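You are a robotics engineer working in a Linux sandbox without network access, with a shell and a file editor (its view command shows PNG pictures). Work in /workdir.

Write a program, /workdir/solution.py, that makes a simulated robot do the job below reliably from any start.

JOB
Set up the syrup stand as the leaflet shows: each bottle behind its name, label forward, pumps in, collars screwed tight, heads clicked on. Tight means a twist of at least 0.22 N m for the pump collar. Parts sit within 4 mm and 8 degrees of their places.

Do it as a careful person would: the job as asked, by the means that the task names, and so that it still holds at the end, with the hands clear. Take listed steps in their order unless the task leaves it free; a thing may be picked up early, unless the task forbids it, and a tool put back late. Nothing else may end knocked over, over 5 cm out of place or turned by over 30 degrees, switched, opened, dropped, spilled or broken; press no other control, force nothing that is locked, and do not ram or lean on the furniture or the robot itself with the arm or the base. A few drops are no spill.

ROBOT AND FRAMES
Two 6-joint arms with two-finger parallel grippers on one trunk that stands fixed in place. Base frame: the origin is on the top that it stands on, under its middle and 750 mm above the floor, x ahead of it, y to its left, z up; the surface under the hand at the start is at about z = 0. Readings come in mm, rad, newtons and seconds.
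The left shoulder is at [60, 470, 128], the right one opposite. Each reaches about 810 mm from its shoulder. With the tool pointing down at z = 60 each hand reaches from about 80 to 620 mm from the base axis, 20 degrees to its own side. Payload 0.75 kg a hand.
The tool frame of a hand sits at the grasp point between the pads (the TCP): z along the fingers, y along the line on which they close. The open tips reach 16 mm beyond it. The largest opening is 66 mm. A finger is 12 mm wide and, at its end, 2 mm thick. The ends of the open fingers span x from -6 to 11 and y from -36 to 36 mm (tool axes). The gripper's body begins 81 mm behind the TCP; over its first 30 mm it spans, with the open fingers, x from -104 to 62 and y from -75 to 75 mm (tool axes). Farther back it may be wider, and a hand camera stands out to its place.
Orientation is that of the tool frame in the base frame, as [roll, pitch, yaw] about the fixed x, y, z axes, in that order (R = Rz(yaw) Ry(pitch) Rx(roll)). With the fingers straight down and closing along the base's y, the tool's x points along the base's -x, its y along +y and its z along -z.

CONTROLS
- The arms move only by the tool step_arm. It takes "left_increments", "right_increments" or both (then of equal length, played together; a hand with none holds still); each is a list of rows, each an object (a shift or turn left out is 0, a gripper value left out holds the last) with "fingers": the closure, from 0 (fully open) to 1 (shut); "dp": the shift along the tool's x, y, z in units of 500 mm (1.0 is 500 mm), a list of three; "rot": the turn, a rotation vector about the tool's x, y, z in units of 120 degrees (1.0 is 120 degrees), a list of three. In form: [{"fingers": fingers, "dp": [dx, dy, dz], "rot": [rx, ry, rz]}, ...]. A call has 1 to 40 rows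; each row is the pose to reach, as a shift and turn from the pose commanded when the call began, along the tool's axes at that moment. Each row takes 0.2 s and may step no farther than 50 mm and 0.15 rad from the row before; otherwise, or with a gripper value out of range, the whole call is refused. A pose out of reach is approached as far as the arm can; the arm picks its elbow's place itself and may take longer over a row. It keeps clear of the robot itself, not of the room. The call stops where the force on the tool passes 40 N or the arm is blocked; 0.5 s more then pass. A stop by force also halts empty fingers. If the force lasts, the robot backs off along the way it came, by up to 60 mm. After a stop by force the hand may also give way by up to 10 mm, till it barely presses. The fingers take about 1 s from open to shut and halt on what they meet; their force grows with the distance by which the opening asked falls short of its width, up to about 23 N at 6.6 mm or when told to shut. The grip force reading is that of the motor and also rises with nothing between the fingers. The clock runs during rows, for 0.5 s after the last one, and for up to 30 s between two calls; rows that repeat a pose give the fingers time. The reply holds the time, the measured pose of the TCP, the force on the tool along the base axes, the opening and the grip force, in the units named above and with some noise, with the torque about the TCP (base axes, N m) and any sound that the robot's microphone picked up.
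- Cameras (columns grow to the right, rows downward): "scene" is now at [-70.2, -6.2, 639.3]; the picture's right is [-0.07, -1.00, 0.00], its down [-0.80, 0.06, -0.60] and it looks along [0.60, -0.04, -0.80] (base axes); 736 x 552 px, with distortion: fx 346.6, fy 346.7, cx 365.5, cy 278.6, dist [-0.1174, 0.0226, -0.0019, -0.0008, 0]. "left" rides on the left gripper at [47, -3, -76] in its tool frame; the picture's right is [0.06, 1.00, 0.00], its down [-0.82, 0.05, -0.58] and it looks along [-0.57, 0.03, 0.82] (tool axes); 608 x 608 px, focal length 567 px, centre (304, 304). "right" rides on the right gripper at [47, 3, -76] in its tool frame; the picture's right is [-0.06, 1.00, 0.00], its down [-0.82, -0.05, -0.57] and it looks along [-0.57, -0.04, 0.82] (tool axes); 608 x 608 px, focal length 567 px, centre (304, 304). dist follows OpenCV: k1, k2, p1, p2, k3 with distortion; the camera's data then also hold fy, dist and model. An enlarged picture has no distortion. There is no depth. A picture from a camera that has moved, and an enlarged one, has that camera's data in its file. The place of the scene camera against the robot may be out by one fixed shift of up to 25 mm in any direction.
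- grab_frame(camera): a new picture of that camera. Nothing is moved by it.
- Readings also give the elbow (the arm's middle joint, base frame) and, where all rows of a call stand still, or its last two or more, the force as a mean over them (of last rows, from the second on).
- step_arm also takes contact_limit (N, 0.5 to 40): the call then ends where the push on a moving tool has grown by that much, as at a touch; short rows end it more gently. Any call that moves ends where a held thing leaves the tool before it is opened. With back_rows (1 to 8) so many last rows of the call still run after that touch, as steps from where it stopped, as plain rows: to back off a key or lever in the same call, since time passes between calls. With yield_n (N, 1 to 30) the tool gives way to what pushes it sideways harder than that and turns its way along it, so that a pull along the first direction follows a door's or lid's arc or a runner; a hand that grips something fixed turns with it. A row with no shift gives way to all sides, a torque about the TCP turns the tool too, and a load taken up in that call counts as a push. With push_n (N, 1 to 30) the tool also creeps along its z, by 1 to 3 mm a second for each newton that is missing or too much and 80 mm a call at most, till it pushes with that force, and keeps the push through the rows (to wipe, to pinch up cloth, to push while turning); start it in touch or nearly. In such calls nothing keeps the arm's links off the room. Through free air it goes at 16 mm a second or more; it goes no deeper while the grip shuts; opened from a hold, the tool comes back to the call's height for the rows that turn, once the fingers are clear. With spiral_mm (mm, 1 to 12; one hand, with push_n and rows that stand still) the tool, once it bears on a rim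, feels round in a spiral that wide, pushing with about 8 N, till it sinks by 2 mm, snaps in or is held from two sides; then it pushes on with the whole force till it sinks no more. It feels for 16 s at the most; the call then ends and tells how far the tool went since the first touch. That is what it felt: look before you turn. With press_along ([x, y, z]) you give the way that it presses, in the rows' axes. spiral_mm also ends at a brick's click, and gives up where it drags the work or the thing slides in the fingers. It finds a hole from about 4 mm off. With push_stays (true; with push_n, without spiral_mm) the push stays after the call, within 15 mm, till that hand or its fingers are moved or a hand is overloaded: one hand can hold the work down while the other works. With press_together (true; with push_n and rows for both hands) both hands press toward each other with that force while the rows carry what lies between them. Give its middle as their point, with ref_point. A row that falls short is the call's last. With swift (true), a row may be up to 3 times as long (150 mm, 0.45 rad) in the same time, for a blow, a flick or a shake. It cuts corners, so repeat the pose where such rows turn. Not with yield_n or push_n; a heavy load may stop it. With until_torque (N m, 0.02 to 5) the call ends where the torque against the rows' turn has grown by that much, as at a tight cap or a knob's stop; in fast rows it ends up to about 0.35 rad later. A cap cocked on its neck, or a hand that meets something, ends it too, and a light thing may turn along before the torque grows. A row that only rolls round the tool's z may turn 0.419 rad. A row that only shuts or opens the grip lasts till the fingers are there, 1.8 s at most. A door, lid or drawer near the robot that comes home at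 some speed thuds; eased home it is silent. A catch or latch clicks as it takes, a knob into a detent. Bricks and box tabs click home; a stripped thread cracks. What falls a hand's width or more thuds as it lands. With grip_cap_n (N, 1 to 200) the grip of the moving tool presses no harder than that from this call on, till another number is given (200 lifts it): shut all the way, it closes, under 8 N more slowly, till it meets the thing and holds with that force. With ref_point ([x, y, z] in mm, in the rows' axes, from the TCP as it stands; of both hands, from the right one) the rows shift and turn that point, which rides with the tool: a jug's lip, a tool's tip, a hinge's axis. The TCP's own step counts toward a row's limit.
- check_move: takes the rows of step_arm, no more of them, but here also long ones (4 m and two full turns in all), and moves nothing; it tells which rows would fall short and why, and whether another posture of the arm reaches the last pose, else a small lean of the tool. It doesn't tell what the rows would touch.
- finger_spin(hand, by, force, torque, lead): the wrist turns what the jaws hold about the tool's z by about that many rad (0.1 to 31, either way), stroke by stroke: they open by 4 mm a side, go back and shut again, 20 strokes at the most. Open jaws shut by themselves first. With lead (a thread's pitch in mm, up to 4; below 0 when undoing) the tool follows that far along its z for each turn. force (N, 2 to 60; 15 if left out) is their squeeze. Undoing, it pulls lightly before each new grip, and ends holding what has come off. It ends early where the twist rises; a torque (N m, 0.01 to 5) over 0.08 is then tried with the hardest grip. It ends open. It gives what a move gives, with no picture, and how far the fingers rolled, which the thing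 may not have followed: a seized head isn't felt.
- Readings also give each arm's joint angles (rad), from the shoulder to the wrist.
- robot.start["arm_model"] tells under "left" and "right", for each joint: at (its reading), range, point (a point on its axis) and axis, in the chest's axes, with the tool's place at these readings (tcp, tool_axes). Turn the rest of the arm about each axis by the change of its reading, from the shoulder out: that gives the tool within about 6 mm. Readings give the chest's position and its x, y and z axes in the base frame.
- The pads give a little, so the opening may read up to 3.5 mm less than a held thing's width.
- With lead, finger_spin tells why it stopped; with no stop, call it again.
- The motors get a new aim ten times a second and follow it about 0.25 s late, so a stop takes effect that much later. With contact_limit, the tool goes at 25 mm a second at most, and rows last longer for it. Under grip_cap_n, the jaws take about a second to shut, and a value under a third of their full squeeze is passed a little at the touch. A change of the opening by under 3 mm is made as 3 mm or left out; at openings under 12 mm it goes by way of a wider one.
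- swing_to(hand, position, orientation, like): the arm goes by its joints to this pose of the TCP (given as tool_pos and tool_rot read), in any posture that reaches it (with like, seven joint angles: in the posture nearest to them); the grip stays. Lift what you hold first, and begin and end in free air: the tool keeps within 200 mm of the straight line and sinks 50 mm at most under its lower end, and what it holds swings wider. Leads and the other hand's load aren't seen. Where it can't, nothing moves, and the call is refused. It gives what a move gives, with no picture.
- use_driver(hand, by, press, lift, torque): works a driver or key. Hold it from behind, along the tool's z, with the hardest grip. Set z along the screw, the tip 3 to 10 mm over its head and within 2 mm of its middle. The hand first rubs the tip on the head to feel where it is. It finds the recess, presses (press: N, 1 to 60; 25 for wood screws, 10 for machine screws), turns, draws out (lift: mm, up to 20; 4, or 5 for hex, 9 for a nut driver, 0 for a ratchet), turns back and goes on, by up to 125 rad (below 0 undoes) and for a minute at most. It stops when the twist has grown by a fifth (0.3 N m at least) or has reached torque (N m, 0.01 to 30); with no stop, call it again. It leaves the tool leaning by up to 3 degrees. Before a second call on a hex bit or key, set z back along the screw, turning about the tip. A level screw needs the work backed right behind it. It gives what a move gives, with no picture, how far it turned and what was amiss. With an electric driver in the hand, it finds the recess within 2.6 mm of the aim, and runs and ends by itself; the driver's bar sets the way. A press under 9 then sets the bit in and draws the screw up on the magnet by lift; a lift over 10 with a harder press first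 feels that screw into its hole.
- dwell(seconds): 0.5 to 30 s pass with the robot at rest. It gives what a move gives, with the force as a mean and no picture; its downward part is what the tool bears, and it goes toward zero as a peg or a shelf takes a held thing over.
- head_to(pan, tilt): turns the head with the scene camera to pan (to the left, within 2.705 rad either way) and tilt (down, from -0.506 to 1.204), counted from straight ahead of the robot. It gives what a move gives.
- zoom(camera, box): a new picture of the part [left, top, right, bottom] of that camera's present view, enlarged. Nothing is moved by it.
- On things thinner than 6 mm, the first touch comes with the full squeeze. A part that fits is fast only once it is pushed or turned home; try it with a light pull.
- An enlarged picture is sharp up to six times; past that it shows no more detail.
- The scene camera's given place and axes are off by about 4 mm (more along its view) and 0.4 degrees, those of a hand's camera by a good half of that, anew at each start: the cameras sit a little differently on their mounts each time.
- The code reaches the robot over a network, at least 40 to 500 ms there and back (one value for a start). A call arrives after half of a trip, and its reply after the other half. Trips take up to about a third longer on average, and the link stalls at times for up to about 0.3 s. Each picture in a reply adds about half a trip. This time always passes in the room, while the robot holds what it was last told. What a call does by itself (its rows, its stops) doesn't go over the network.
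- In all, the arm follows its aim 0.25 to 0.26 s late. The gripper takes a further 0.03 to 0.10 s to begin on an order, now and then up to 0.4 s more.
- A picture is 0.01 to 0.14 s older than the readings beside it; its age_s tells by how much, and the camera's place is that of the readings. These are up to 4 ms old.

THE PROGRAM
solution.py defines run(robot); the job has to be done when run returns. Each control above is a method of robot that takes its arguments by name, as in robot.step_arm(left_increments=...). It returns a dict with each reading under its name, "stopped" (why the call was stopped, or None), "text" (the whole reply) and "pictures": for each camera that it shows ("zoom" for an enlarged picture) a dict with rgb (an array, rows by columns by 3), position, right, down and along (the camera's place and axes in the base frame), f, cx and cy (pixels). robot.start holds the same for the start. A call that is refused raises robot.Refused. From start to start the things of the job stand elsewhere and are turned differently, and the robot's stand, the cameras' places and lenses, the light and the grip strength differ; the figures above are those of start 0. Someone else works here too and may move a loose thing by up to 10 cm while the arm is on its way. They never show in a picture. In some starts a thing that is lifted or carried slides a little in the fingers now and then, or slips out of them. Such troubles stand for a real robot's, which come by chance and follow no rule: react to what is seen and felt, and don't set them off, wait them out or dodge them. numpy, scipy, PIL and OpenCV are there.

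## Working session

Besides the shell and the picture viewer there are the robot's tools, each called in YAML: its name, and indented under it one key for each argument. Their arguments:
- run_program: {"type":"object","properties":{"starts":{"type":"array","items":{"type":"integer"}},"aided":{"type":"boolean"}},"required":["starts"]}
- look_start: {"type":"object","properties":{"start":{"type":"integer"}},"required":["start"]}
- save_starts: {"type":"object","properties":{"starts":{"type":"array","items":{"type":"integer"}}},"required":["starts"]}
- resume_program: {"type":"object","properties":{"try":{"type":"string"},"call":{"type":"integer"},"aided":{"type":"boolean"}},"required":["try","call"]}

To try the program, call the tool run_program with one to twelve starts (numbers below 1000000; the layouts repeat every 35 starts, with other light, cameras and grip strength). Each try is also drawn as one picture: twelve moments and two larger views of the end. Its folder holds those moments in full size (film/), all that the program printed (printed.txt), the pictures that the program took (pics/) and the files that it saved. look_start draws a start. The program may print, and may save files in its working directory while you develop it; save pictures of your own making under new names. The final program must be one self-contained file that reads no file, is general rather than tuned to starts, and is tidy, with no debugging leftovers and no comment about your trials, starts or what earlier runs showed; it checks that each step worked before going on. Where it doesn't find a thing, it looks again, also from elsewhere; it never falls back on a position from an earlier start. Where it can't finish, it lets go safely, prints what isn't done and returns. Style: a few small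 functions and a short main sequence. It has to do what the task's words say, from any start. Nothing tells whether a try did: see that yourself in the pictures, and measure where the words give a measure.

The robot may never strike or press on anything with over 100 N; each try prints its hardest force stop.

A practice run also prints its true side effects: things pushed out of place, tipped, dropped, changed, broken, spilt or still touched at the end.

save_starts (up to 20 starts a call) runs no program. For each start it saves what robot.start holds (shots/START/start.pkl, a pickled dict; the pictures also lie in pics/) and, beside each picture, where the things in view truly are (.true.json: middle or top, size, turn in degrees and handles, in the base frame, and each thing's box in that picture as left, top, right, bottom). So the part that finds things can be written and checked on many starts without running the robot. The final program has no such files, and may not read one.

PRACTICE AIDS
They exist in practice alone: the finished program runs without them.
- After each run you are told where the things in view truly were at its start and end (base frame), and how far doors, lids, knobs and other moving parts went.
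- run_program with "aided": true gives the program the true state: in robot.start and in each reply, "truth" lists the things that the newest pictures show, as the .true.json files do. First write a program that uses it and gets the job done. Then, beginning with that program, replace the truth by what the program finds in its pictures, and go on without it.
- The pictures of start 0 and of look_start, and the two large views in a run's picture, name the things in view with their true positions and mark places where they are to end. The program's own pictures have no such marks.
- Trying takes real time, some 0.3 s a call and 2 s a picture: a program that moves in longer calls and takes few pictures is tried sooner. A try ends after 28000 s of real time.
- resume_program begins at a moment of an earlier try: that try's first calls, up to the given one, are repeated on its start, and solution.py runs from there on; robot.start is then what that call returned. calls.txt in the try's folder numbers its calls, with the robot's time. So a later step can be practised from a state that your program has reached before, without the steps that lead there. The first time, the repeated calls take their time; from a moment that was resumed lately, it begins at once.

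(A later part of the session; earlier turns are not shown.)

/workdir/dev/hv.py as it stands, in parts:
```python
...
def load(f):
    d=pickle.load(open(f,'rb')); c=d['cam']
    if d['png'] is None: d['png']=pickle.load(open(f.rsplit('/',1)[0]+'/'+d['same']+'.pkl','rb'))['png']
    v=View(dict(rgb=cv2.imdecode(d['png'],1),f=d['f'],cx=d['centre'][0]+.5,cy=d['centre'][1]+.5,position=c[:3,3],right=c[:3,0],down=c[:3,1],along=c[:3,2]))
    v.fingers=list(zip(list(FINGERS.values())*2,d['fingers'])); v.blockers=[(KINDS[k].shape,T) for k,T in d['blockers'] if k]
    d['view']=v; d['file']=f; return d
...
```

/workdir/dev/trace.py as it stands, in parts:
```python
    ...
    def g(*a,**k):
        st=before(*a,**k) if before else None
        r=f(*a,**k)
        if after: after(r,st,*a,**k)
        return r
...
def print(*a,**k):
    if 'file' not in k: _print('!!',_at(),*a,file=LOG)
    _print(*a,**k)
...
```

```bash
cd /workdir && cat > tmp/gstat.py <<'E'
import glob,pickle,sys,numpy as np,collections
np.set_printoptions(suppress=True,precision=1,linewidth=200)
R=collections.defaultdict(list)
for d in sys.argv[1:]:
    X=[(f,pickle.load(open(f,'rb'))) for f in sorted(glob.glob(d+'/o*.pkl'))]
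    for i,(f,x) in enumerate(X):
        k=f.split('_')[-1][:-4]; t=x['true']
        if not t: continue
        lean=np.degrees(np.arccos(min(1,x['pose'][2,2])))
        who=x['who']+('W' if x['who']=='gauge' and x['sig'][0]>2 else '')
        R[k,who,'S' if x['scene'] else 'H'].append(np.r_[t['err'],t['dyaw'] if k in('head','bottle') else 0,lean-t['tilt'],x['sup']])
        if x['who']=='gauge' and x['sig'][0]>2:
            y=X[i-1][1]
            if x['sup']>y['sup']+0.05 or np.abs(y['true']['err']).max()>3.5 or t['tilt']>3:
                l0=np.degrees(np.arccos(min(1,y['pose'][2,2])))
                print(d[9:],f.split('/')[-1][:-4],'S' if x['scene'] else 'H','near %.2f'%y['sup'],y['true']['err'],'%.0f %.0f'%(y['true']['dyaw'] if k in('head','bottle') else 0,l0),'| far %.2f'%x['sup'],t['err'],'%.0f %.0f'%(t['dyaw'] if k in('head','bottle') else 0,lean),'| true tilt',t['tilt'])
for k in sorted(R):
    a=np.array(R[k]); print(k,len(a),'med',np.median(a[:,:5],0),'p90',np.percentile(np.abs(a[:,:5]),90,0),'sup %.2f %.2f %.2f'%tuple(np.percentile(a[:,5],[2,10,50])))
E
python3 tmp/gstat.py runs/027_start{70,72,74,76,80,81,85,88,92,101,102}
```

```text
start70 o061_bottle S near 0.82 [-1.9 -1.   3.1] 0 1 | far 0.88 [-2.7 -1.   4.5] 0 1 | true tilt 1
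start70 o152_collar H near 0.83 [-1.1  0.3  0.8] 0 1 | far 0.90 [-1.1  0.3  0.9] 0 2 | true tilt 1
start70 o215_head H near 0.56 [-0.2  1.  -0.4] -1 2 | far 0.72 [-0.5  0.9 -0.2] -2 0 | true tilt 0
start70 o221_head H near 0.56 [-0.5  0.7 -0.6] -1 2 | far 0.68 [-0.8  1.2  0.1] -2 3 | true tilt 4
start72 o057_bottle H near 0.59 [-0.4  0.9  0.5] -0 1 | far 0.69 [-0.2  0.8  0.4] 0 1 | true tilt 0
start72 o133_collar H near 0.88 [-0.5 -1.   0.4] 0 2 | far 0.94 [-0.5 -1.1  0.4] 0 2 | true tilt 3
start74 o057_bottle S near 0.81 [-4.2  0.   6.3] 0 1 | far 0.70 [-0.5  0.8  0.1] 1 1 | true tilt 0
start74 o067_bottle S near 0.64 [-0.7  0.2  0.3] 1 1 | far 0.74 [-0.8  0.2  0.4] 2 1 | true tilt 1
start74 o119_pump H near 0.70 [-1.   0.2 -0.6] 0 1 | far 0.76 [-1.1 -0.2 -0.4] 0 1 | true tilt 0
start74 o211_head H near 0.74 [-0.   0.5  0.3] 0 0 | far 0.82 [-0.4  0.6  1.4] 0 1 | true tilt 1
start74 o214_head H near 0.76 [-0.3  1.2 -0.3] -1 0 | far 0.81 [-0.7  1.3  0.8] -1 1 | true tilt 0
start74 o221_head H near 0.75 [-0.5  2.9 -0.8] -7 0 | far 0.82 [-0.7  0.8  0. ] 0 2 | true tilt 1
start76 o009_bottle S near 0.74 [-0.4  0.8  0.3] 1 1 | far 0.81 [-0.4  0.7 -0. ] 1 1 | true tilt 1
start76 o132_pump H near 0.67 [ 0.7  0.4 -0.7] 0 0 | far 0.73 [0.7 0.6 0.5] 0 1 | true tilt 0
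start76 o172_collar H near 0.83 [-0.2  0.6  0.2] 0 1 | far 0.88 [-0.5  0.7  0.6] 0 2 | true tilt 0
start76 o236_head H near 0.80 [ 0.6  2.3 -0.8] -10 0 | far 0.85 [ 0.9 -1.1  0.1] 0 4 | true tilt 0
start76 o242_head H near 0.73 [ 1.1 -0.9 -2.6] -1 0 | far 0.94 [ 0.4 -0.7 -1.3] 1 8 | true tilt 15
start76 o244_head H near 0.89 [ 1.7 -0.6 -1.2] -0 1 | far 0.90 [ 1.3 -0.4 -0.3] 0 5 | true tilt 7
start76 o247_head H near 0.90 [ 1.6 -0.6 -1. ] -0 0 | far 0.90 [ 1.4 -0.5 -0.4] 0 3 | true tilt 7
start76 o249_head H near 0.89 [ 1.4 -0.1 -0.7] -1 0 | far 0.89 [ 1.2  0.5 -0.3] -2 3 | true tilt 6
start76 o252_head H near 0.93 [ 1.4 -0.1 -1.2] -1 1 | far 0.91 [ 1.1  0.  -0.7] -0 3 | true tilt 7
start76 o254_head H near 0.97 [ 1.   1.3 -1.9] -1 1 | far 0.95 [ 0.8  1.2 -1.5] -0 3 | true tilt 6
start76 o256_head H near 0.95 [ 1.2  1.2 -1.9] -1 0 | far 0.96 [ 0.9  1.  -1.3] -0 3 | true tilt 6
start76 o258_head H near 0.97 [ 1.4  1.2 -1.4] -1 1 | far 0.97 [ 1.2  0.9 -0.8] -0 3 | true tilt 5
start76 o260_head H near 0.98 [ 1.4  1.3 -1. ] -1 0 | far 0.96 [ 1.1  1.1 -0.3] -0 4 | true tilt 5
start76 o262_head H near 0.96 [ 1.3  1.3 -1.8] -1 0 | far 0.96 [ 1.1  1.2 -1.2] -0 2 | true tilt 5
start76 o264_head H near 0.94 [ 1.2  1.1 -1. ] -0 0 | far 0.93 [ 1.   0.9 -0.3] 0 3 | true tilt 5
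start76 o266_head H near 0.95 [ 1.3  1.4 -1.2] -1 0 | far 0.95 [ 1.1  1.3 -0.8] -1 2 | true tilt 4
start76 o268_head H near 0.93 [ 0.7  1.2 -1.1] -1 0 | far 0.97 [ 0.4  1.  -0.6] -1 3 | true tilt 4
start76 o270_head H near 0.93 [0.2 1.1 0.5] -4 0 | far 0.91 [0.8 0.8 0.8] -2 1 | true tilt 7
start76 o272_head H near 0.84 [-0.4  1.2  0.1] -4 1 | far 0.96 [0.7 0.8 0.3] -1 1 | true tilt 7
start76 o274_head H near 0.91 [1.1 0.7 0.9] -1 0 | far 0.91 [1.  0.7 1.1] -1 1 | true tilt 7
start76 o280_head H near 0.76 [0.4 2.4 0.1] -9 1 | far 0.82 [ 0.5  1.5 -0. ] -6 2 | true tilt 1
start76 o283_head H near 0.84 [ 1.3  1.8 -0.1] -6 0 | far 0.95 [ 1.3 -0.4 -0. ] 0 2 | true tilt 1
start76 o286_head H near 0.84 [ 1.4  0.3 -0.3] -2 1 | far 0.89 [ 1.2  0.5 -0.1] -2 3 | true tilt 5
start80 o067_bottle S near 0.76 [-3.5 -0.   2.5] 2 1 | far 0.81 [-4.6 -0.1  3.4] 2 2 | true tilt 1
start80 o221_head H near 0.56 [ -1.7 -10.9  -0.1] 37 1 | far 0.55 [ -1.5 -11.2  -0.6] 37 2 | true tilt 1
start80 o224_head H near 0.66 [ -2.1 -11.3   0.1] 38 0 | far 0.64 [ -0.7 -11.2  -0.3] 37 2 | true tilt 0
start80 o227_head H near 0.62 [ -1.5 -11.   -0.2] 39 1 | far 0.56 [  3.2 -11.4  -1.1] 38 6 | true tilt 0
start80 o242_head H near 0.58 [ 0.6 -3.7 -0.8] 13 1 | far 0.65 [ 0.6 -0.1 -2.4] 2 5 | true tilt 2
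start80 o245_head H near 0.74 [ 0.4 -0.4 -2.8] 1 0 | far 0.65 [-0.2 -0.4 -3.8] 1 1 | true tilt 5
start80 o248_head H near 0.69 [-0.2  0.2 -2.8] 2 1 | far 0.70 [-0.6  0.3 -3.8] 1 2 | true tilt 5
start80 o250_head H near 0.64 [ 0.1 -0.1 -2.7] 1 1 | far 0.65 [ 0.2  0.1 -3.7] 1 2 | true tilt 4
start80 o253_head H near 0.66 [ 0.7  0.1 -2.7] 2 1 | far 0.70 [ 0.5  0.2 -3.5] 1 2 | true tilt 4
start81 o011_bottle H near 0.61 [ 2.2 -3.2 -1.4] 2 2 | far 0.69 [ 2.5 -4.4 -1.2] 2 2 | true tilt 2
start81 o016_bottle H near 0.65 [ 1.6 -3.5 -0.9] 1 0 | far 0.63 [ 1.7 -3.7 -0.8] 1 0 | true tilt 1
start81 o042_bottle S near 0.73 [-0.8  0.  -1.4] 2 0 | far 0.79 [-0.2 -0.2 -2.5] 1 0 | true tilt 1
start81 o044_bottle H near 0.65 [ 0.3  0.9 -0.9] 2 0 | far 0.76 [ 0.1  1.3 -0.9] 3 1 | true tilt 1
start81 o060_bottle S near 0.69 [-2.9  0.5  1.6] 1 1 | far 0.84 [-3.9  0.   3.3] 1 0 | true tilt 1
start81 o136_collar H near 0.88 [-2.  -0.7  0.4] 0 2 | far 0.92 [-2.  -0.7  0.5] 0 2 | true tilt 4
start81 o143_collar H near 0.75 [-0.1  0.3  0.6] 0 1 | far 0.83 [0.  0.3 0.4] 0 2 | true tilt 2
start81 o232_head H near 0.87 [ 1.5 -0.3 -1.7] -1 1 | far 0.88 [ 1.2 -0.6 -1.4] 1 2 | true tilt 5
start81 o234_head H near 0.91 [ 1.3 -1.3 -1.8] 0 1 | far 0.93 [ 1.1 -1.2 -1.6] 1 2 | true tilt 6
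start81 o237_head H near 0.94 [ 1.2 -0.5 -1.7] 1 0 | far 0.93 [ 0.9 -0.5 -1.3] 1 3 | true tilt 6
start85 o057_bottle H near 0.51 [ 0.8  0.3 -0.6] 0 1 | far 0.59 [ 0.9 -0.1 -0.7] 0 1 | true tilt 1
start85 o074_bottle S near 0.59 [0.6 0.8 4. ] 0 2 | far 0.81 [-1.4  0.7  1. ] -0 2 | true tilt 2
start85 o164_collar H near 0.80 [-0.9  0.5  1.4] 0 1 | far 0.85 [-0.9  0.4  1.3] 0 1 | true tilt 2
start85 o247_head H near 0.69 [-0.3  3.5 -1.4] -14 0 | far 0.70 [-0.3  2.7 -0.7] -12 1 | true tilt 1
start85 o253_head H near 0.81 [-0.4  3.7 -1. ] -14 1 | far 0.79 [-0.4  3.1 -1.3] -12 1 | true tilt 0
start85 o255_head H near 0.72 [-0.2  3.8 -1.1] -14 1 | far 0.77 [-0.2  3.5 -1.1] -14 1 | true tilt 1
start85 o258_head H near 0.79 [ 0.3  4.4 -0.7] -14 1 | far 0.80 [ 0.3  4.1 -0.8] -13 1 | true tilt 0
start88 o048_bottle S near 0.75 [-1.  -0.1 -1.6] 2 1 | far 0.81 [-1.1 -0.1 -0.6] 2 1 | true tilt 2
start88 o077_bottle H near 0.66 [ 0.8  0.7 -2. ] 1 1 | far 0.75 [ 1.   1.1 -1.2] 0 1 | true tilt 1
start88 o254_head H near 0.64 [-0.9 -0.1  0.6] 4 1 | far 0.73 [-0.1 -0.3  0.7] 3 5 | true tilt 12
start88 o257_head H near 0.81 [-0.7  0.3  0.4] 2 0 | far 0.81 [ 1.2 -0.2 -1.6] 0 12 | true tilt 8
start88 o260_head H near 0.81 [-1.1  0.9  0.2] 1 1 | far 0.77 [-1.   0.9 -0.1] 1 2 | true tilt 10
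start92 o209_head H near 0.75 [-0.3 -0.9  0.3] -1 1 | far 0.91 [-0.  -0.8 -0.2] -1 2 | true tilt 3
start101 o039_bottle H near 0.55 [ 0.8  1.6 -0.3] 2 0 | far 0.67 [ 1.2  1.2 -0.4] 0 0 | true tilt 1
start101 o055_bottle S near 0.78 [-2.7 -0.1  1.8] 1 1 | far 0.90 [-4.1 -0.1  4. ] 1 1 | true tilt 1
start101 o060_bottle S near 0.82 [-2.6 -0.2  1.8] 0 0 | far 0.90 [-3.6 -0.2  3.5] 1 0 | true tilt 1
start101 o131_collar H near 0.58 [ 0.7  0.1 -1.4] 0 1 | far 0.90 [-0.2 -1.1  0.6] 0 6 | true tilt 8
start102 o040_bottle H near 0.54 [-0.3  1.6 -0.2] 2 1 | far 0.61 [-0.4  1.6 -0.2] 2 0 | true tilt 1
start102 o118_pump H near 0.68 [-0.5 -1.1  0.4] 0 1 | far 0.78 [0.7 1.3 0.2] 0 2 | true tilt 1
start102 o173_collar H near 0.82 [0.2 0.4 1.1] 0 2 | far 0.94 [0.2 0.4 1.3] 0 3 | true tilt 4
start102 o222_head H near 0.82 [-0.9  0.3  0.2] -1 1 | far 0.91 [-0.8  0.3  0.2] -1 2 | true tilt 2
start102 o258_head H near 0.62 [0.  0.  1.6] -4 0 | far 0.75 [-0.3 -0.5  0.2] -1 5 | true tilt 6
('bottle', 'after', 'S') 33 med [-1.7  0.3  0.2  1.1  0. ] p90 [2.8 0.9 1.9 2.  0. ] sup 0.60 0.64 0.72
('bottle', 'gauge', 'H') 101 med [ 0.2  0.5 -0.3  0.5 -0.1] p90 [1.3 1.7 1.3 1.7 1. ] sup 0.53 0.56 0.64
('bottle', 'gauge', 'S') 101 med [-1.2  0.  -0.3  0.8  0. ] p90 [2.5 0.9 1.8 1.6 1. ] sup 0.61 0.68 0.77
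('bottle', 'gaugeW', 'H') 101 med [ 0.2  0.5 -0.4  0.5 -0.1] p90 [1.4 1.7 1.2 1.8 0.9] sup 0.52 0.57 0.64
('bottle', 'gaugeW', 'S') 101 med [-1.   0.1 -0.5  0.8  0.1] p90 [2.9 1.  3.1 1.9 1. ] sup 0.63 0.66 0.77
('bottle', 'read_faces', 'H') 12 med [-0.2  0.6 -1.   0.1  0. ] p90 [ 2.4  1.9  1.8 90.7  0. ] sup 0.73 0.75 0.80
('bottle', 'read_faces', 'S') 67 med [-1.3  0.1  0.1 -0.4  0. ] p90 [  2.6   1.1   1.5 179.6   0. ] sup 0.59 0.62 0.72
('bottle', 'sight', 'H') 101 med [-0.3  0.4 -0.3 -0.1  0. ] p90 [2.1 1.7 0.8 1.3 0.6] sup 0.57 0.62 0.71
('bottle', 'take_aim', 'H') 66 med [-0.3  0.1 -0.  -0.2  0. ] p90 [1.6 1.2 0.6 1.7 0. ] sup 0.00 0.00 0.68
('collar', 'after', 'S') 66 med [-1.3 -0.1  1.5  0.   0. ] p90 [2.4 0.9 2.6 0.  0. ] sup 0.48 0.77 0.89
('collar', 'gauge', 'H') 134 med [-0.2 -0.4  0.7  0.  -0.2] p90 [1.5 1.3 1.3 0.  1.2] sup 0.77 0.83 0.91
('collar', 'gaugeW', 'H') 134 med [-0.3 -0.4  0.7  0.  -0. ] p90 [1.4 1.3 1.3 0.  1.4] sup 0.79 0.84 0.91
('collar', 'sight', 'H') 337 med [-0.  -0.3  0.8  0.   0. ] p90 [1.3 1.1 1.7 0.  0. ] sup 0.70 0.75 0.90
('collar', 'take_aim', 'H') 80 med [-0.1 -0.2  1.1  0.   0. ] p90 [1.2 1.2 1.7 0.  0. ] sup 0.00 0.56 0.88
('head', 'after', 'S') 53 med [-0.5 -0.2  0.3 -0.2 -1. ] p90 [1.6 1.3 1.7 1.7 5.8] sup 0.39 0.57 0.73
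('head', 'gauge', 'H') 141 med [-0.  -0.  -0.1  0.1 -0.4] p90 [1.4 1.5 1.4 7.5 5.5] sup 0.58 0.67 0.79
('head', 'gaugeW', 'H') 141 med [-0.  -0.  -0.1  0.2 -0.1] p90 [1.2 1.3 1.3 2.7 3.5] sup 0.64 0.70 0.79
('head', 'sight', 'H') 219 med [ 0.3 -0.  -0.2  0.2 -0.7] p90 [1.9 1.4 2.3 2.8 9. ] sup 0.53 0.62 0.76
('pump', '<lambda>', 'S') 102 med [ 0.1 -0.3 -0.7  0.   0.2] p90 [1.8 1.4 1.8 0.  0.7] sup 0.00 0.62 0.83
('pump', 'after', 'S') 33 med [ 0.4 -0.3 -1.   0.   0. ] p90 [1.4 1.3 1.3 0.  0. ] sup 0.57 0.77 0.82
('pump', 'gauge', 'H') 102 med [-0.  -0.2 -0.8  0.   0.2] p90 [1.1 0.8 1.6 0.  1. ] sup 0.64 0.69 0.75
('pump', 'gaugeW', 'H') 102 med [-0.1 -0.3 -0.8  0.   0.3] p90 [1.1 0.8 1.8 0.  1.3] sup 0.64 0.70 0.75
('pump', 'sight', 'H') 101 med [ 0.2  0.1 -0.7  0.   0. ] p90 [2.  1.2 1.3 0.  0.3] sup 0.69 0.73 0.80
('pump', 'take_aim', 'H') 82 med [-0.   0.  -0.2  0.   0. ] p90 [1.2 0.9 0.6 0.  0. ] sup 0.00 0.00 0.76
('stand', 'take_aim', 'H') 67 med [-0. -0.  0.  0.  0.] p90 [0.6 0.7 0.4 0.  0. ] sup 0.00 0.00 0.84
('stand', 'track', 'S') 111 med [ 0. -0.  0.  0.  0.] p90 [0.1 0.1 0.  0.  0. ] sup 0.81 0.85 0.92
```

```bash
cd /workdir && h(){ echo "#### $1"; awk '/== .*head on/{p=1} /== .*head clicked/{p=0} p' runs/027_start$1/log.txt | grep -v "track S\|after S\|settle" | sed 's/moved \[[^]]*\] \[[^]]*\]//; s/^ *//' | cut -c1-170; }; h 76 | awk '/== .*head on 0/{p=1} p' | grep -v "gauge H o2[5-7]" | head -64
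```

```text
== #598 t1018 head on 0
#598 t1018 PICK head (265.3 -315.0 -0.1 yaw -133 lean 0.0) cost 15
#600 t1027 travel right (261.6 -323.6 65.3 yaw 67 tilt 10)
#601 t1027 sight H o219_head (264.8 -315.2 -0.5 yaw -131 lean 0.0)  sup 0.80 ERR [ 1.3 -0.3 -0.5] yaw 0 TILT 0
#605 t1033 creep 3  off [ 0.6 -0.1  0.1] z/F 17.5/4 9.2/4 0.1/4 lat 2.4 1.2 0.6
#606 t1033 sight H o220_head (264.5 -315.1 -0.4 yaw -130 lean 0.0)  sup 0.82 ERR [ 1.1 -0.3 -0.4] yaw 1 TILT 0
#611 t1040 PICKED head right open 22.4 grip pt [-1.7 -0.   7.4]
#612 t1046 travel right (281.7 -30.3 230.5 yaw 20 tilt 10)
#614 t1046 gauge H o222_head (286.3 -28.7 206.7 yaw -179 lean 1.4)  sup 0.73 ERR [-0.7 -0.5  0.1] yaw 2 TILT 1
#614 t1046 gauge H o223_head (286.5 -28.7 206.6 yaw -179 lean 1.1)  sup 0.78 ERR [-0.5 -0.5 -0.1] yaw 2 TILT 1
#614 t1046 take_aim H o224_collar (278.4 -30.5 131.8 yaw 0 lean 0.0)  sup 0.78 ERR [-0.3 -0.1  1.3] yaw 0 TILT 0
#617 t1050 gauge H o225_head (276.3 -31.4 192.3 yaw -180 lean 0.8)  sup 0.76 ERR [-0.  -0.   0.2] yaw 1 TILT 1
#617 t1050 gauge H o226_head (276.3 -31.5 192.3 yaw -180 lean 0.9)  sup 0.75 ERR [ 0.  -0.   0.2] yaw 1 TILT 1
#617 t1050 take_aim H o227_collar (278.0 -30.6 131.5 yaw 0 lean 0.0)  sup 0.86 ERR [-0.8 -0.2  1. ] yaw 0 TILT 0
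#624 t1059 creep 7  off [-0.5  1.   4.5] z/F 21.9/2 15.8/1 13.3/3 11.2/3 6.5/2 4.6/10 4.5/0 lat 1.8 1.0 1.0 1.4 1.1
#625 t1059 gauge H o228_head (277.2 -30.3 171.6 yaw -180 lean 0.7)  sup 0.78 ERR [-1.2 -0.  -0.6] yaw 1 TILT 1
#625 t1059 gauge H o229_head (277.2 -30.3 171.6 yaw -180 lean 0.9)  sup 0.80 ERR [-1.2 -0.  -0.6] yaw 1 TILT 1
#628 t1064 sight H o230_head (277.5 -30.0 172.0 yaw 180 lean 0.7)  sup 0.87 ERR [-0.9  0.4 -0.2] yaw 1 TILT 1
== #629 t1064 head on -85
halfway 56.52 (170.0 -160.0 0.0 yaw 180 lean 0.0)
#629 t1064 PICK head (339.1 -311.9 0.0 yaw -115 lean 0.0) cost 95
#632 t1088 travel right (321.1 -316.7 63.6 yaw -165 tilt 20)
#633 t1088 sight H o232_head (338.6 -311.4 -0.9 yaw -113 lean 0.0)  sup 0.93 ERR [ 1.4  0.8 -0.9] yaw 1 TILT 0
#637 t1094 creep 3  off [-0.2 -1.  -0.3] z/F 17.2/3 7.1/3 -0.3/3 lat 6.9 3.7 1.1
#638 t1094 sight H o233_head (338.3 -311.2 -0.2 yaw -113 lean 0.0)  sup 0.88 ERR [ 1.2  0.9 -0.2] yaw 1 TILT 0
#642 t1100 PICKED head right open 23.8 grip pt [-1.2 -0.  10.2]
#643 t1106 travel right (250.7 -92.2 233.5 yaw 140 tilt 21)
#645 t1106 gauge H o235_head (252.8 -92.2 206.2 yaw 180 lean 0.4)  sup 0.80 ERR [ 0.6  2.3 -0.8] yaw -10 TILT 0
#645 t1106 gauge H o236_head (252.7 -93.2 206.7 yaw -170 lean 3.6)  sup 0.85 ERR [ 0.9 -1.1  0.1] yaw 0 TILT 0
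#645 t1106 take_aim H o237_collar (279.4 -115.4 132.4 yaw 0 lean 0.0)  sup 0.93 ERR [ 0.6 -0.   1.9] yaw 0 TILT 0
#648 t1111 gauge H o238_head (280.2 -115.3 196.4 yaw 179 lean 0.4)  sup 0.88 ERR [0.9 0.4 0.3] yaw -1 TILT 3
#648 t1111 gauge H o239_head (280.0 -114.9 196.2 yaw 179 lean 1.5)  sup 0.89 ERR [0.9 0.5 0.3] yaw -1 TILT 3
#648 t1111 take_aim H o240_collar (280.3 -118.7 131.5 yaw 0 lean 0.0)  sup 0.85 ERR [ 1.6 -3.3  1. ] yaw 0 TILT 0
#656 t1121 creep 8  off [ 3.4 -1.4  5.8] z/F 24.0/-1 21.5/1 16.1/-2 13.0/1 8.6/2 8.6/4 5.7/17 5.8/5 lat 1.1 0.7 0.6 3.6 3.7
#657 t1121 gauge H o241_head (284.4 -121.6 174.5 yaw 179 lean 0.4)  sup 0.73 ERR [ 1.1 -0.9 -2.6] yaw -1 TILT 15
#657 t1121 gauge H o242_head (282.7 -119.8 174.4 yaw -179 lean 7.7)  sup 0.94 ERR [ 0.4 -0.7 -1.3] yaw 1 TILT 15
#659 t1123 gauge H o243_head (274.8 -115.8 187.6 yaw -179 lean 0.7)  sup 0.89 ERR [ 1.7 -0.6 -1.2] yaw -0 TILT 7
#659 t1123 gauge H o244_head (273.8 -114.9 187.7 yaw -179 lean 4.9)  sup 0.90 ERR [ 1.3 -0.4 -0.3] yaw 0 TILT 7
#659 t1123 take_aim H o245_collar (278.0 -116.9 131.5 yaw 0 lean 0.0)  sup 0.87 ERR [ 0.2 -1.5  1. ] yaw 0 TILT 0
#664 t1129 creep 5  off [0.2 0.7 8.5] z/F 15.4/3 12.1/3 9.3/4 9.3/12 8.5/-1 lat 3.1 3.0 1.8 1.3 0.7
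#665 t1129 gauge H o246_head (279.9 -118.0 176.0 yaw 180 lean 0.4)  sup 0.90 ERR [ 1.6 -0.6 -1. ] yaw -0 TILT 7
#665 t1129 gauge H o247_head (279.2 -117.3 176.1 yaw -180 lean 3.5)  sup 0.90 ERR [ 1.4 -0.5 -0.4] yaw 0 TILT 7
#667 t1132 gauge H o248_head (276.6 -116.4 191.4 yaw -180 lean 0.2)  sup 0.89 ERR [ 1.4 -0.1 -0.7] yaw -1 TILT 6
#667 t1132 gauge H o249_head (276.2 -115.7 191.3 yaw 179 lean 2.9)  sup 0.89 ERR [ 1.2  0.5 -0.3] yaw -2 TILT 6
#667 t1132 take_aim H o250_collar (279.2 -116.2 131.5 yaw 0 lean 0.0)  sup 0.00 ERR [ 0.4 -0.8  1. ] yaw 0 TILT 0
#674 t1140 creep 7  off [-0.3 -0.5  8.8] z/F 20.7/3 16.1/2 9.2/2 8.9/3 9.0/10 8.8/16 8.8/6 lat 0.7 0.7 0.2 0.3 0.6
!! #675 t1140 Trying again: a head does not go home.
#676 t1148 travel right (336.2 -312.5 60.9 yaw -162 tilt 28)
!! #685 t1157 Trying again: the right arm cannot reach.
#686 t1161 travel right (336.2 -312.5 61.2 yaw -161 tilt 28)
!! #695 t1171 Trying again: the right arm cannot reach.
#696 t1175 travel right (336.2 -312.5 61.2 yaw -161 tilt 29)
!! #705 t1184 Trying again: the right arm cannot reach.
#706 t1188 travel right (336.2 -312.5 61.1 yaw -161 tilt 29)
!! #715 t1198 Trying again: the right arm cannot reach.
#716 t1202 travel right (336.2 -312.5 61.1 yaw -161 tilt 29)
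#727 t1213 creep 7  off [0.8 0.2 4.8] z/F 19.3/4 16.0/3 12.1/5 8.8/3 4.9/7 4.3/12 4.8/-3 lat 0.1 0.4 0.8 1.4 0.9
== #735 t1230 head on -85
halfway 57.01 (170.0 -160.0 0.0 yaw 180 lean 0.0)
#735 t1230 PICK head (338.3 -311.2 -0.2 yaw -113 lean 0.0) cost 93
#738 t1255 travel right (320.6 -316.8 63.3 yaw -163 tilt 20)
#739 t1255 sight H o276_head (340.2 -309.9 -0.7 yaw -112 lean 0.0)  sup 0.94 ERR [ 1.3  1.1 -0.7] yaw 0 TILT 0
#743 t1261 creep 3  off [-0.1 -0.1  0.3] z/F 16.5/3 7.9/5 0.3/5 lat 6.9 3.5 0.2
#744 t1261 sight H o277_head (339.7 -309.8 -0.2 yaw -111 lean 0.0)  sup 0.87 ERR [ 0.9  1.2 -0.2] yaw 1 TILT 0
```

```bash
cd /workdir && cat > tmp/aim.py <<'E'
import glob,pickle,sys,numpy as np,collections
np.set_printoptions(suppress=True,precision=1,linewidth=200)
R=collections.defaultdict(list)
for d in sys.argv[1:]:
    X=[(f.split('_')[-1][:-4],pickle.load(open(f,'rb'))) for f in sorted(glob.glob(d+'/o*.pkl'))]
    aims=[]
    for i,(k,x) in enumerate(X):
        if x['who']=='track': aims=[]
        if x['who']=='take_aim' and x['true']:
            j=i-1
            while X[j][1]['who']!='gauge': j-=1
            far,near=X[j][1],X[j-1][1]; g=far if far['sup']>near['sup']+.05 else near
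            aims.append(x)
            if len(aims)==2 and g['true']:
                pe=g['true']['err'][:2]; stored=(x['true']['err']-(x['pose']-x['prior'])[:3,3])[:2]
                a=aims[0]['true']['err'][:2] if aims[0]['sup']>.68 else stored
                b=x['true']['err'][:2] if x['sup']>.68 else a
                if abs(g['true']['dyaw'])<5 or X[j][0]!='head': R[X[j][0]].append([np.linalg.norm(pe-e) for e in (stored,a,b,(a+stored)/2)])
for k,a in R.items():
    a=np.array(a); print(k,len(a),'stored, first, second, mean(stored,first): rms',np.sqrt((a**2).mean(0)).round(2).tolist(),'max',a.max(0))
E
python3 tmp/aim.py runs/027_start{70,72,74,76,80,81,85,88,92,101,102}
h(){ echo "#### $1"; awk '/== .*head on/{p=1} /== .*head clicked/{p=0} p' runs/027_start$1/log.txt | grep -v "track S\|after S\|settle" | sed 's/moved \[[^]]*\] \[[^]]*\]//; s/^ *//' | cut -c1-170; }; h 80 | awk '/== .*head on -85/{p=1} p' | head -20;  h 101 | awk '/== .*head on -85/{p=1} p' | head -24
```

```text
bottle 33 stored, first, second, mean(stored,first): rms [1.51, 1.45, 1.45, 1.46] max [3.9 3.  3.4 3.4]
pump 33 stored, first, second, mean(stored,first): rms [1.92, 1.3, 1.42, 1.5] max [4.5 2.8 3.5 2.9]
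collar 33 stored, first, second, mean(stored,first): rms [1.09, 0.99, 1.11, 1.01] max [2.4 1.8 1.8 2.1]
head 34 stored, first, second, mean(stored,first): rms [14.73, 14.71, 14.74, 14.72] max [85.7 85.7 85.7 85.7]
== #568 t1035 head on -85
halfway 10223.55 (370.0 -80.0 0.0 yaw -90 lean 0.0)
#568 t1035 PICK head (430.5 -239.8 -0.7 yaw -40 lean 0.0) cost 164
#571 t1058 travel right (456.2 -270.0 51.4 yaw 130 tilt 45)
#572 t1058 sight H o217_head (429.9 -238.3 -0.7 yaw -39 lean 0.0)  sup 0.75 ERR [14.5  8.9 -0.7] yaw 53 TILT 0
#576 t1066 creep 3  off [ 0.   0.  -0.4] z/F 10.6/2 5.7/3 -0.4/3 lat 12.8 6.4 0.0
#577 t1066 sight H o218_head (429.7 -238.1 -1.0 yaw -41 lean 0.0)  sup 0.75 ERR [14.1  8.8 -1. ] yaw 51 TILT 0
#581 t1072 PICKED head right open 23.6 grip pt [ 0.3  0.  10.8]
#582 t1081 travel right (203.2 -160.8 231.3 yaw -10 tilt 45)
#584 t1081 gauge H o220_head (210.1 -162.4 213.1 yaw -179 lean 0.9)  sup 0.56 ERR [ -1.7 -10.9  -0.1] yaw 37 TILT 1
#584 t1081 gauge H o221_head (210.5 -162.4 213.1 yaw -179 lean 2.3)  sup 0.55 ERR [ -1.5 -11.2  -0.6] yaw 37 TILT 1
#584 t1081 take_aim H o222_collar (254.1 -169.3 131.5 yaw 1 lean 0.0)  sup 0.90 ERR [ 0.9 -0.6  1. ] yaw 0 TILT 0
#587 t1087 gauge H o223_head (253.6 -169.3 193.2 yaw -178 lean 0.3)  sup 0.66 ERR [ -2.1 -11.3   0.1] yaw 38 TILT 0
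#587 t1087 gauge H o224_head (254.6 -169.3 192.3 yaw -179 lean 1.7)  sup 0.64 ERR [ -0.7 -11.2  -0.3] yaw 37 TILT 0
#587 t1087 take_aim H o225_collar (253.9 -169.5 131.5 yaw 1 lean 0.0)  sup 0.00 ERR [ 0.8 -0.9  1. ] yaw 0 TILT 0
#593 t1095 creep 6  off [0.6 0.1 5.5] z/F 20.7/-1 17.8/3 13.7/3 8.9/4 5.8/8 5.5/2 lat 0.2 0.2 0.5 1.3 0.6
#594 t1095 gauge H o226_head (255.2 -169.4 173.0 yaw -179 lean 0.8)  sup 0.62 ERR [ -1.5 -11.   -0.2] yaw 39 TILT 0
#594 t1095 gauge H o227_head (258.7 -169.8 170.2 yaw -180 lean 6.1)  sup 0.56 ERR [  3.2 -11.4  -1.1] yaw 38 TILT 0
#597 t1100 sight H o228_head (254.9 -169.5 173.5 yaw 179 lean 0.7)  sup 0.64 ERR [ -1.9 -10.4   0.3] yaw 37 TILT 0
== #644 t1180 head on -85
== #562 t974 head on -85
halfway 150.7 (170.0 -160.0 0.0 yaw 90 lean 0.0)
#562 t974 PICK head (348.8 -265.6 -0.2 yaw 84 lean 0.0) cost 132
#564 t996 travel right (312.8 -281.9 51.9 yaw 24 tilt 45)
#565 t996 sight H o215_head (348.8 -266.2 -0.4 yaw 87 lean 0.0)  sup 0.75 ERR [-0.3  0.1 -0.4] yaw 4 TILT 0
#569 t1003 creep 3  off [ 0.6 -0.7 -0.7] z/F 12.5/-0 5.9/1 -0.7/1 lat 13.4 8.6 0.9
#570 t1003 sight H o216_head (348.8 -266.2 -0.2 yaw 89 lean 0.0)  sup 0.72 ERR [-0.9  0.3 -0.2] yaw 6 TILT 0
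!! #574 t1008 Trying again: the right arm cannot reach.
!! #574 t1008 Trying again: there is no free way for the right hand.
!! #574 t1008 Trying again: there is no free way for the right hand.
!! #574 t1008 Trying again: there is no free way for the right hand.
!! #574 t1008 Trying again: there is no free way for the right hand.
!! #574 t1008 Stopped: there is no free way for the right hand. Not done: [['head on', 'head clicked'], ['head clicked'], ['head clicked']]
END #574 t1008
```

```bash
cd /workdir && c(){ echo "#### $1 $2"; grep -m1 -B$3 -A$4 -E "!! .*$2" runs/027_start$1/log.txt | grep -v "track S\|after S" | sed 's/moved \[[^]]*\] \[[^]]*\]//; s/^ *//' | cut -c1-170; }; c 76 "free way" 5 8; c 92 "free way" 5 8; c 85 "fingers met" 7 12; c 81 "fingers met" 7 10;  c 85 "head is not where" 5 5
```

```text
#### 76 free way
#163 t327 sight H o075_pump (399.3 -313.6 123.1 yaw 1 lean 0.0)  sup 0.78 ERR [ 0.5  1.8 -0.9] yaw 0 TILT 0
#167 t333 creep 3  off [ 0.4  0.8 -0.8] z/F 14.0/-1 6.4/4 -0.8/4 lat 12.0 6.1 0.9
#168 t333 sight H o076_pump (399.1 -313.7 123.5 yaw 1 lean 0.0)  sup 0.79 ERR [ 0.4  1.7 -0.5] yaw 0 TILT 0
#169 t335 settle 1 [-0.6 -0.7 -1. ]
#171 t340 PICKED pump right open 11.7 grip pt [ 1.1  0.  10.6]
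!! #171 t340 Trying again: there is no free way for the right hand.
#172 t344 travel right (401.3 -321.7 284.7 yaw -75 tilt 45)
#173 t344 gauge H o077_pump (399.6 -313.1 264.7 yaw 0 lean 0.4)  sup 0.71 ERR [ 1.   1.1 -0.3] yaw 0 TILT 0
#173 t344 gauge H o078_pump (399.6 -313.0 264.0 yaw 0 lean 0.6)  sup 0.70 ERR [ 1.1  1.1 -1. ] yaw 0 TILT 0
#174 t344 <lambda> S o079_pump (400.3 -314.1 265.5 yaw 0 lean 0.2)  sup 0.82 ERR [ 1.7  0.2 -0.5] yaw 0 TILT 0
#177 t348 gauge H o080_pump (400.3 -313.8 258.5 yaw 1 lean 0.2)  sup 0.71 ERR [ 0.6  1.7 -1.5] yaw 0 TILT 0
#177 t348 gauge H o081_pump (400.3 -313.8 258.3 yaw 1 lean 0.1)  sup 0.70 ERR [ 0.7  1.7 -1.7] yaw 0 TILT 0
#178 t348 <lambda> S o082_pump (400.9 -315.0 259.4 yaw 1 lean 0.6)  sup 0.85 ERR [1.1 0.8 0.4] yaw 0 TILT 1
#193 t370 creep 15  off [-0.1  0.   3. ] z/F 70.4/3 59.8/4 48.8/3 40.3/3 30.3/2 19.4/3 10.3/4 2.8/12 3.0/-4 lat 0.8 0.1 0.2 0.1 0.1
#### 92 free way
#593 t954 creep 3  off [-2.4 -2.2  0.1] z/F 12.6/0 6.2/2 0.1/0 lat 13.4 5.6 3.3
#594 t954 sight H o219_head (325.0 -359.7 -0.7 yaw -97 lean 0.0)  sup 0.88 ERR [-3.3 -0.5 -0.7] yaw -1 TILT 0
[597 step_arm t=958] stopped in row 2 (right hand): the force on the tool passed its limit at 47 N (the readings are from after the stop)  
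#597 t958 settle 3 [-2.2 -1.5 -0.4]
#599 t962 PICKED head right open 24.2 grip pt [ 2.2  0.  12.6]
!! #599 t962 Trying again: there is no free way for the right hand.
#600 t966 travel right (317.4 -366.8 59.2 yaw -137 tilt 45)
#601 t966 gauge H o220_head (326.6 -356.9 38.7 yaw -97 lean 0.5)  sup 0.84 ERR [-0.7 -1.7 -0.4] yaw 9 TILT 1
#601 t966 gauge H o221_head (326.7 -356.3 38.4 yaw -100 lean 1.8)  sup 0.77 ERR [-1.4 -1.3 -1.1] yaw 6 TILT 1
#604 t969 gauge H o222_head (324.7 -359.3 18.5 yaw -96 lean 0.4)  sup 0.86 ERR [-0.4 -1.  -0.4] yaw 10 TILT 0
#604 t969 gauge H o223_head (324.8 -359.3 18.5 yaw -96 lean 0.5)  sup 0.86 ERR [-0.3 -1.  -0.3] yaw 10 TILT 0
#611 t977 creep 7  off [1.3 0.7 5. ] z/F 19.8/1 15.0/3 11.2/4 8.6/3 4.8/4 4.3/13 5.0/-6 lat 0.7 0.6 0.1 1.4 1.5
#612 t977 gauge H o224_head (325.8 -358.6 0.2 yaw -97 lean 0.6)  sup 0.86 ERR [-0.6 -1.5 -0.9] yaw 9 TILT 0
#612 t977 gauge H o225_head (325.7 -358.7 0.3 yaw -98 lean 0.7)  sup 0.85 ERR [-0.8 -1.5 -0.8] yaw 8 TILT 0
#### 85 fingers met
#496 t896 roll 0.03/0.05 twist 0.40 z 152.9
#499 t899 sight H o197_collar (253.6 63.4 132.3 yaw 60 lean 0.0)  sup 0.94 ERR [-0.6  0.4  1.8] yaw 0 TILT 0
== #500 t899 collar tight 0
#503 t911 travel right (253.1 -21.4 203.0 yaw 67 tilt 0)
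#504 t911 sight H o199_collar (253.6 -22.3 138.6 yaw 15 lean 0.0)  sup 0.64 ERR [-0.6 -1.3  1.1] yaw 0 TILT 0
#508 t918 creep 3  off [ 0.4 -0.1 -7.5] z/F 19.3/1 13.0/3 -7.5/3 lat 1.0 0.5 0.4
!! #508 t918 Trying again: the fingers met something on their way to a collar.
== #514 t927 collar tight 0
#516 t935 travel right (253.6 -22.3 203.6 yaw 67 tilt 0)
#517 t935 sight H o201_collar (253.6 -22.2 139.0 yaw 15 lean 0.0)  sup 0.73 ERR [-0.6 -1.2  1.5] yaw 0 TILT 0
#521 t941 creep 3  off [-0.6 -0.1 -1.5] z/F 13.3/1 4.8/2 -1.5/0 lat 3.1 0.9 0.6
#522 t941 sight H o202_collar (253.5 -22.1 137.9 yaw 15 lean 0.0)  sup 0.72 ERR [-0.6 -1.1  0.4] yaw 0 TILT 0
#522 t941 settle 0 [ 0.3 -0.  -0.3]
#523 t944 roll -2.69/-2.70 twist 0.02 z 158.5
#524 t944 sight H o203_collar (253.9 -20.6 137.8 yaw 15 lean 0.0)  sup 0.79 ERR [-0.3  0.4  0.3] yaw 0 TILT 0
#526 t947 settle 2 [ 1.1 -0.1 -0.3]
#528 t955 roll 5.40/5.40 twist 0.05 z 149.3
#530 t961 roll -5.39/-5.40 twist 0.02 z 143.6
#### 81 fingers met
== #544 t846 head on 0
#544 t846 PICK head (72.3 -312.1 0.2 yaw -69 lean 0.0) cost 37
#546 t856 travel right (67.5 -304.1 65.6 yaw 121 tilt 10)
#547 t856 sight H o207_head (73.2 -312.9 -1.9 yaw -69 lean 0.0)  sup 0.85 ERR [ 2.6 -2.1 -1.9] yaw 1 TILT 0
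[550 step_arm t=861] right hand out of reach, approached as far as the arm can: row 1 (row 1: the arm would meet the robot's body; short by 5.0 mm and 0.0 rad)  
[551 step_arm t=862] right hand out of reach, approached as far as the arm can: row 2 (row 2: the arm would meet the robot's body; short by 5.0 mm and 0.0 rad)  
#551 t862 creep 3  off [-2.5  3.1 16. ] z/F 18.1/5 18.0/3 16.0/3 lat 3.7 3.7 4.0
!! #551 t862 Trying again: the fingers met something on their way to a head.
== #557 t873 head on 0
#557 t873 PICK head (73.2 -312.9 -1.9 yaw -69 lean 0.0) cost 53
#559 t883 travel right (76.2 -294.5 61.7 yaw 81 tilt 20)
#560 t883 sight H o209_head (73.1 -312.7 -1.7 yaw -69 lean 0.0)  sup 0.94 ERR [ 2.6 -2.  -1.7] yaw 1 TILT 0
#564 t889 creep 3  off [-0.8  0.5 -0.4] z/F 17.1/4 8.7/5 -0.4/4 lat 6.5 3.4 1.0
#565 t889 sight H o210_head (73.0 -312.9 -0.9 yaw -70 lean 0.0)  sup 0.87 ERR [ 2.3 -2.3 -0.9] yaw 0 TILT 0
#565 t889 settle 0 [ 0.4  0.7 -1.1]
#567 t892 PICKED head right open 23.4 grip pt [1.1 0.  8.6]
#568 t900 travel right (302.3 -86.9 231.2 yaw -29 tilt 20)
#### 85 head is not where
#706 t1260 travel left (255.3 63.0 254.0 yaw -64 tilt 0)
#707 t1260 sight H o261_head (255.8 62.9 171.9 yaw 179 lean 0.0)  sup 0.73 ERR [ 0.1  0.3 -1.1] yaw -0 TILT 1
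[718 step_arm t=1275] stopped in row 4 (left hand): the force on the tool passed its limit at 40 N (the readings are from after the stop)  
#718 t1275 creep 9  off [ 5.5  2.2 21. ] z/F 31.6/2 31.5/3 26.4/2 23.5/3 23.4/5 22.3/13 21.3/22 20.5/29 21.0/2 lat 1.5 2.6 3.6 4.3 5.9
#721 t1279 sight H o262_head (258.2 64.6 170.0 yaw -179 lean 0.0)  sup 0.57 ERR [ 1.5  0.3 -3. ] yaw 2 TILT 10
!! #721 t1279 Trying again: a head is not where it should be.
== #725 t1284 head clicked 85
#727 t1292 travel left (255.8 62.9 251.0 yaw -64 tilt 0)
#728 t1292 sight H o264_head (258.0 64.5 168.7 yaw -179 lean 0.0)  sup 0.70 ERR [ 1.3  0.1 -4.3] yaw 2 TILT 10
#739 t1307 creep 9  off [ 2.2  0.4 23.4] z/F 33.1/2 30.2/2 25.7/1 25.3/0 25.0/7 24.6/18 23.9/26 23.3/37 23.4/15 lat 0.5 0.9 1.0 2.1 2.2
```

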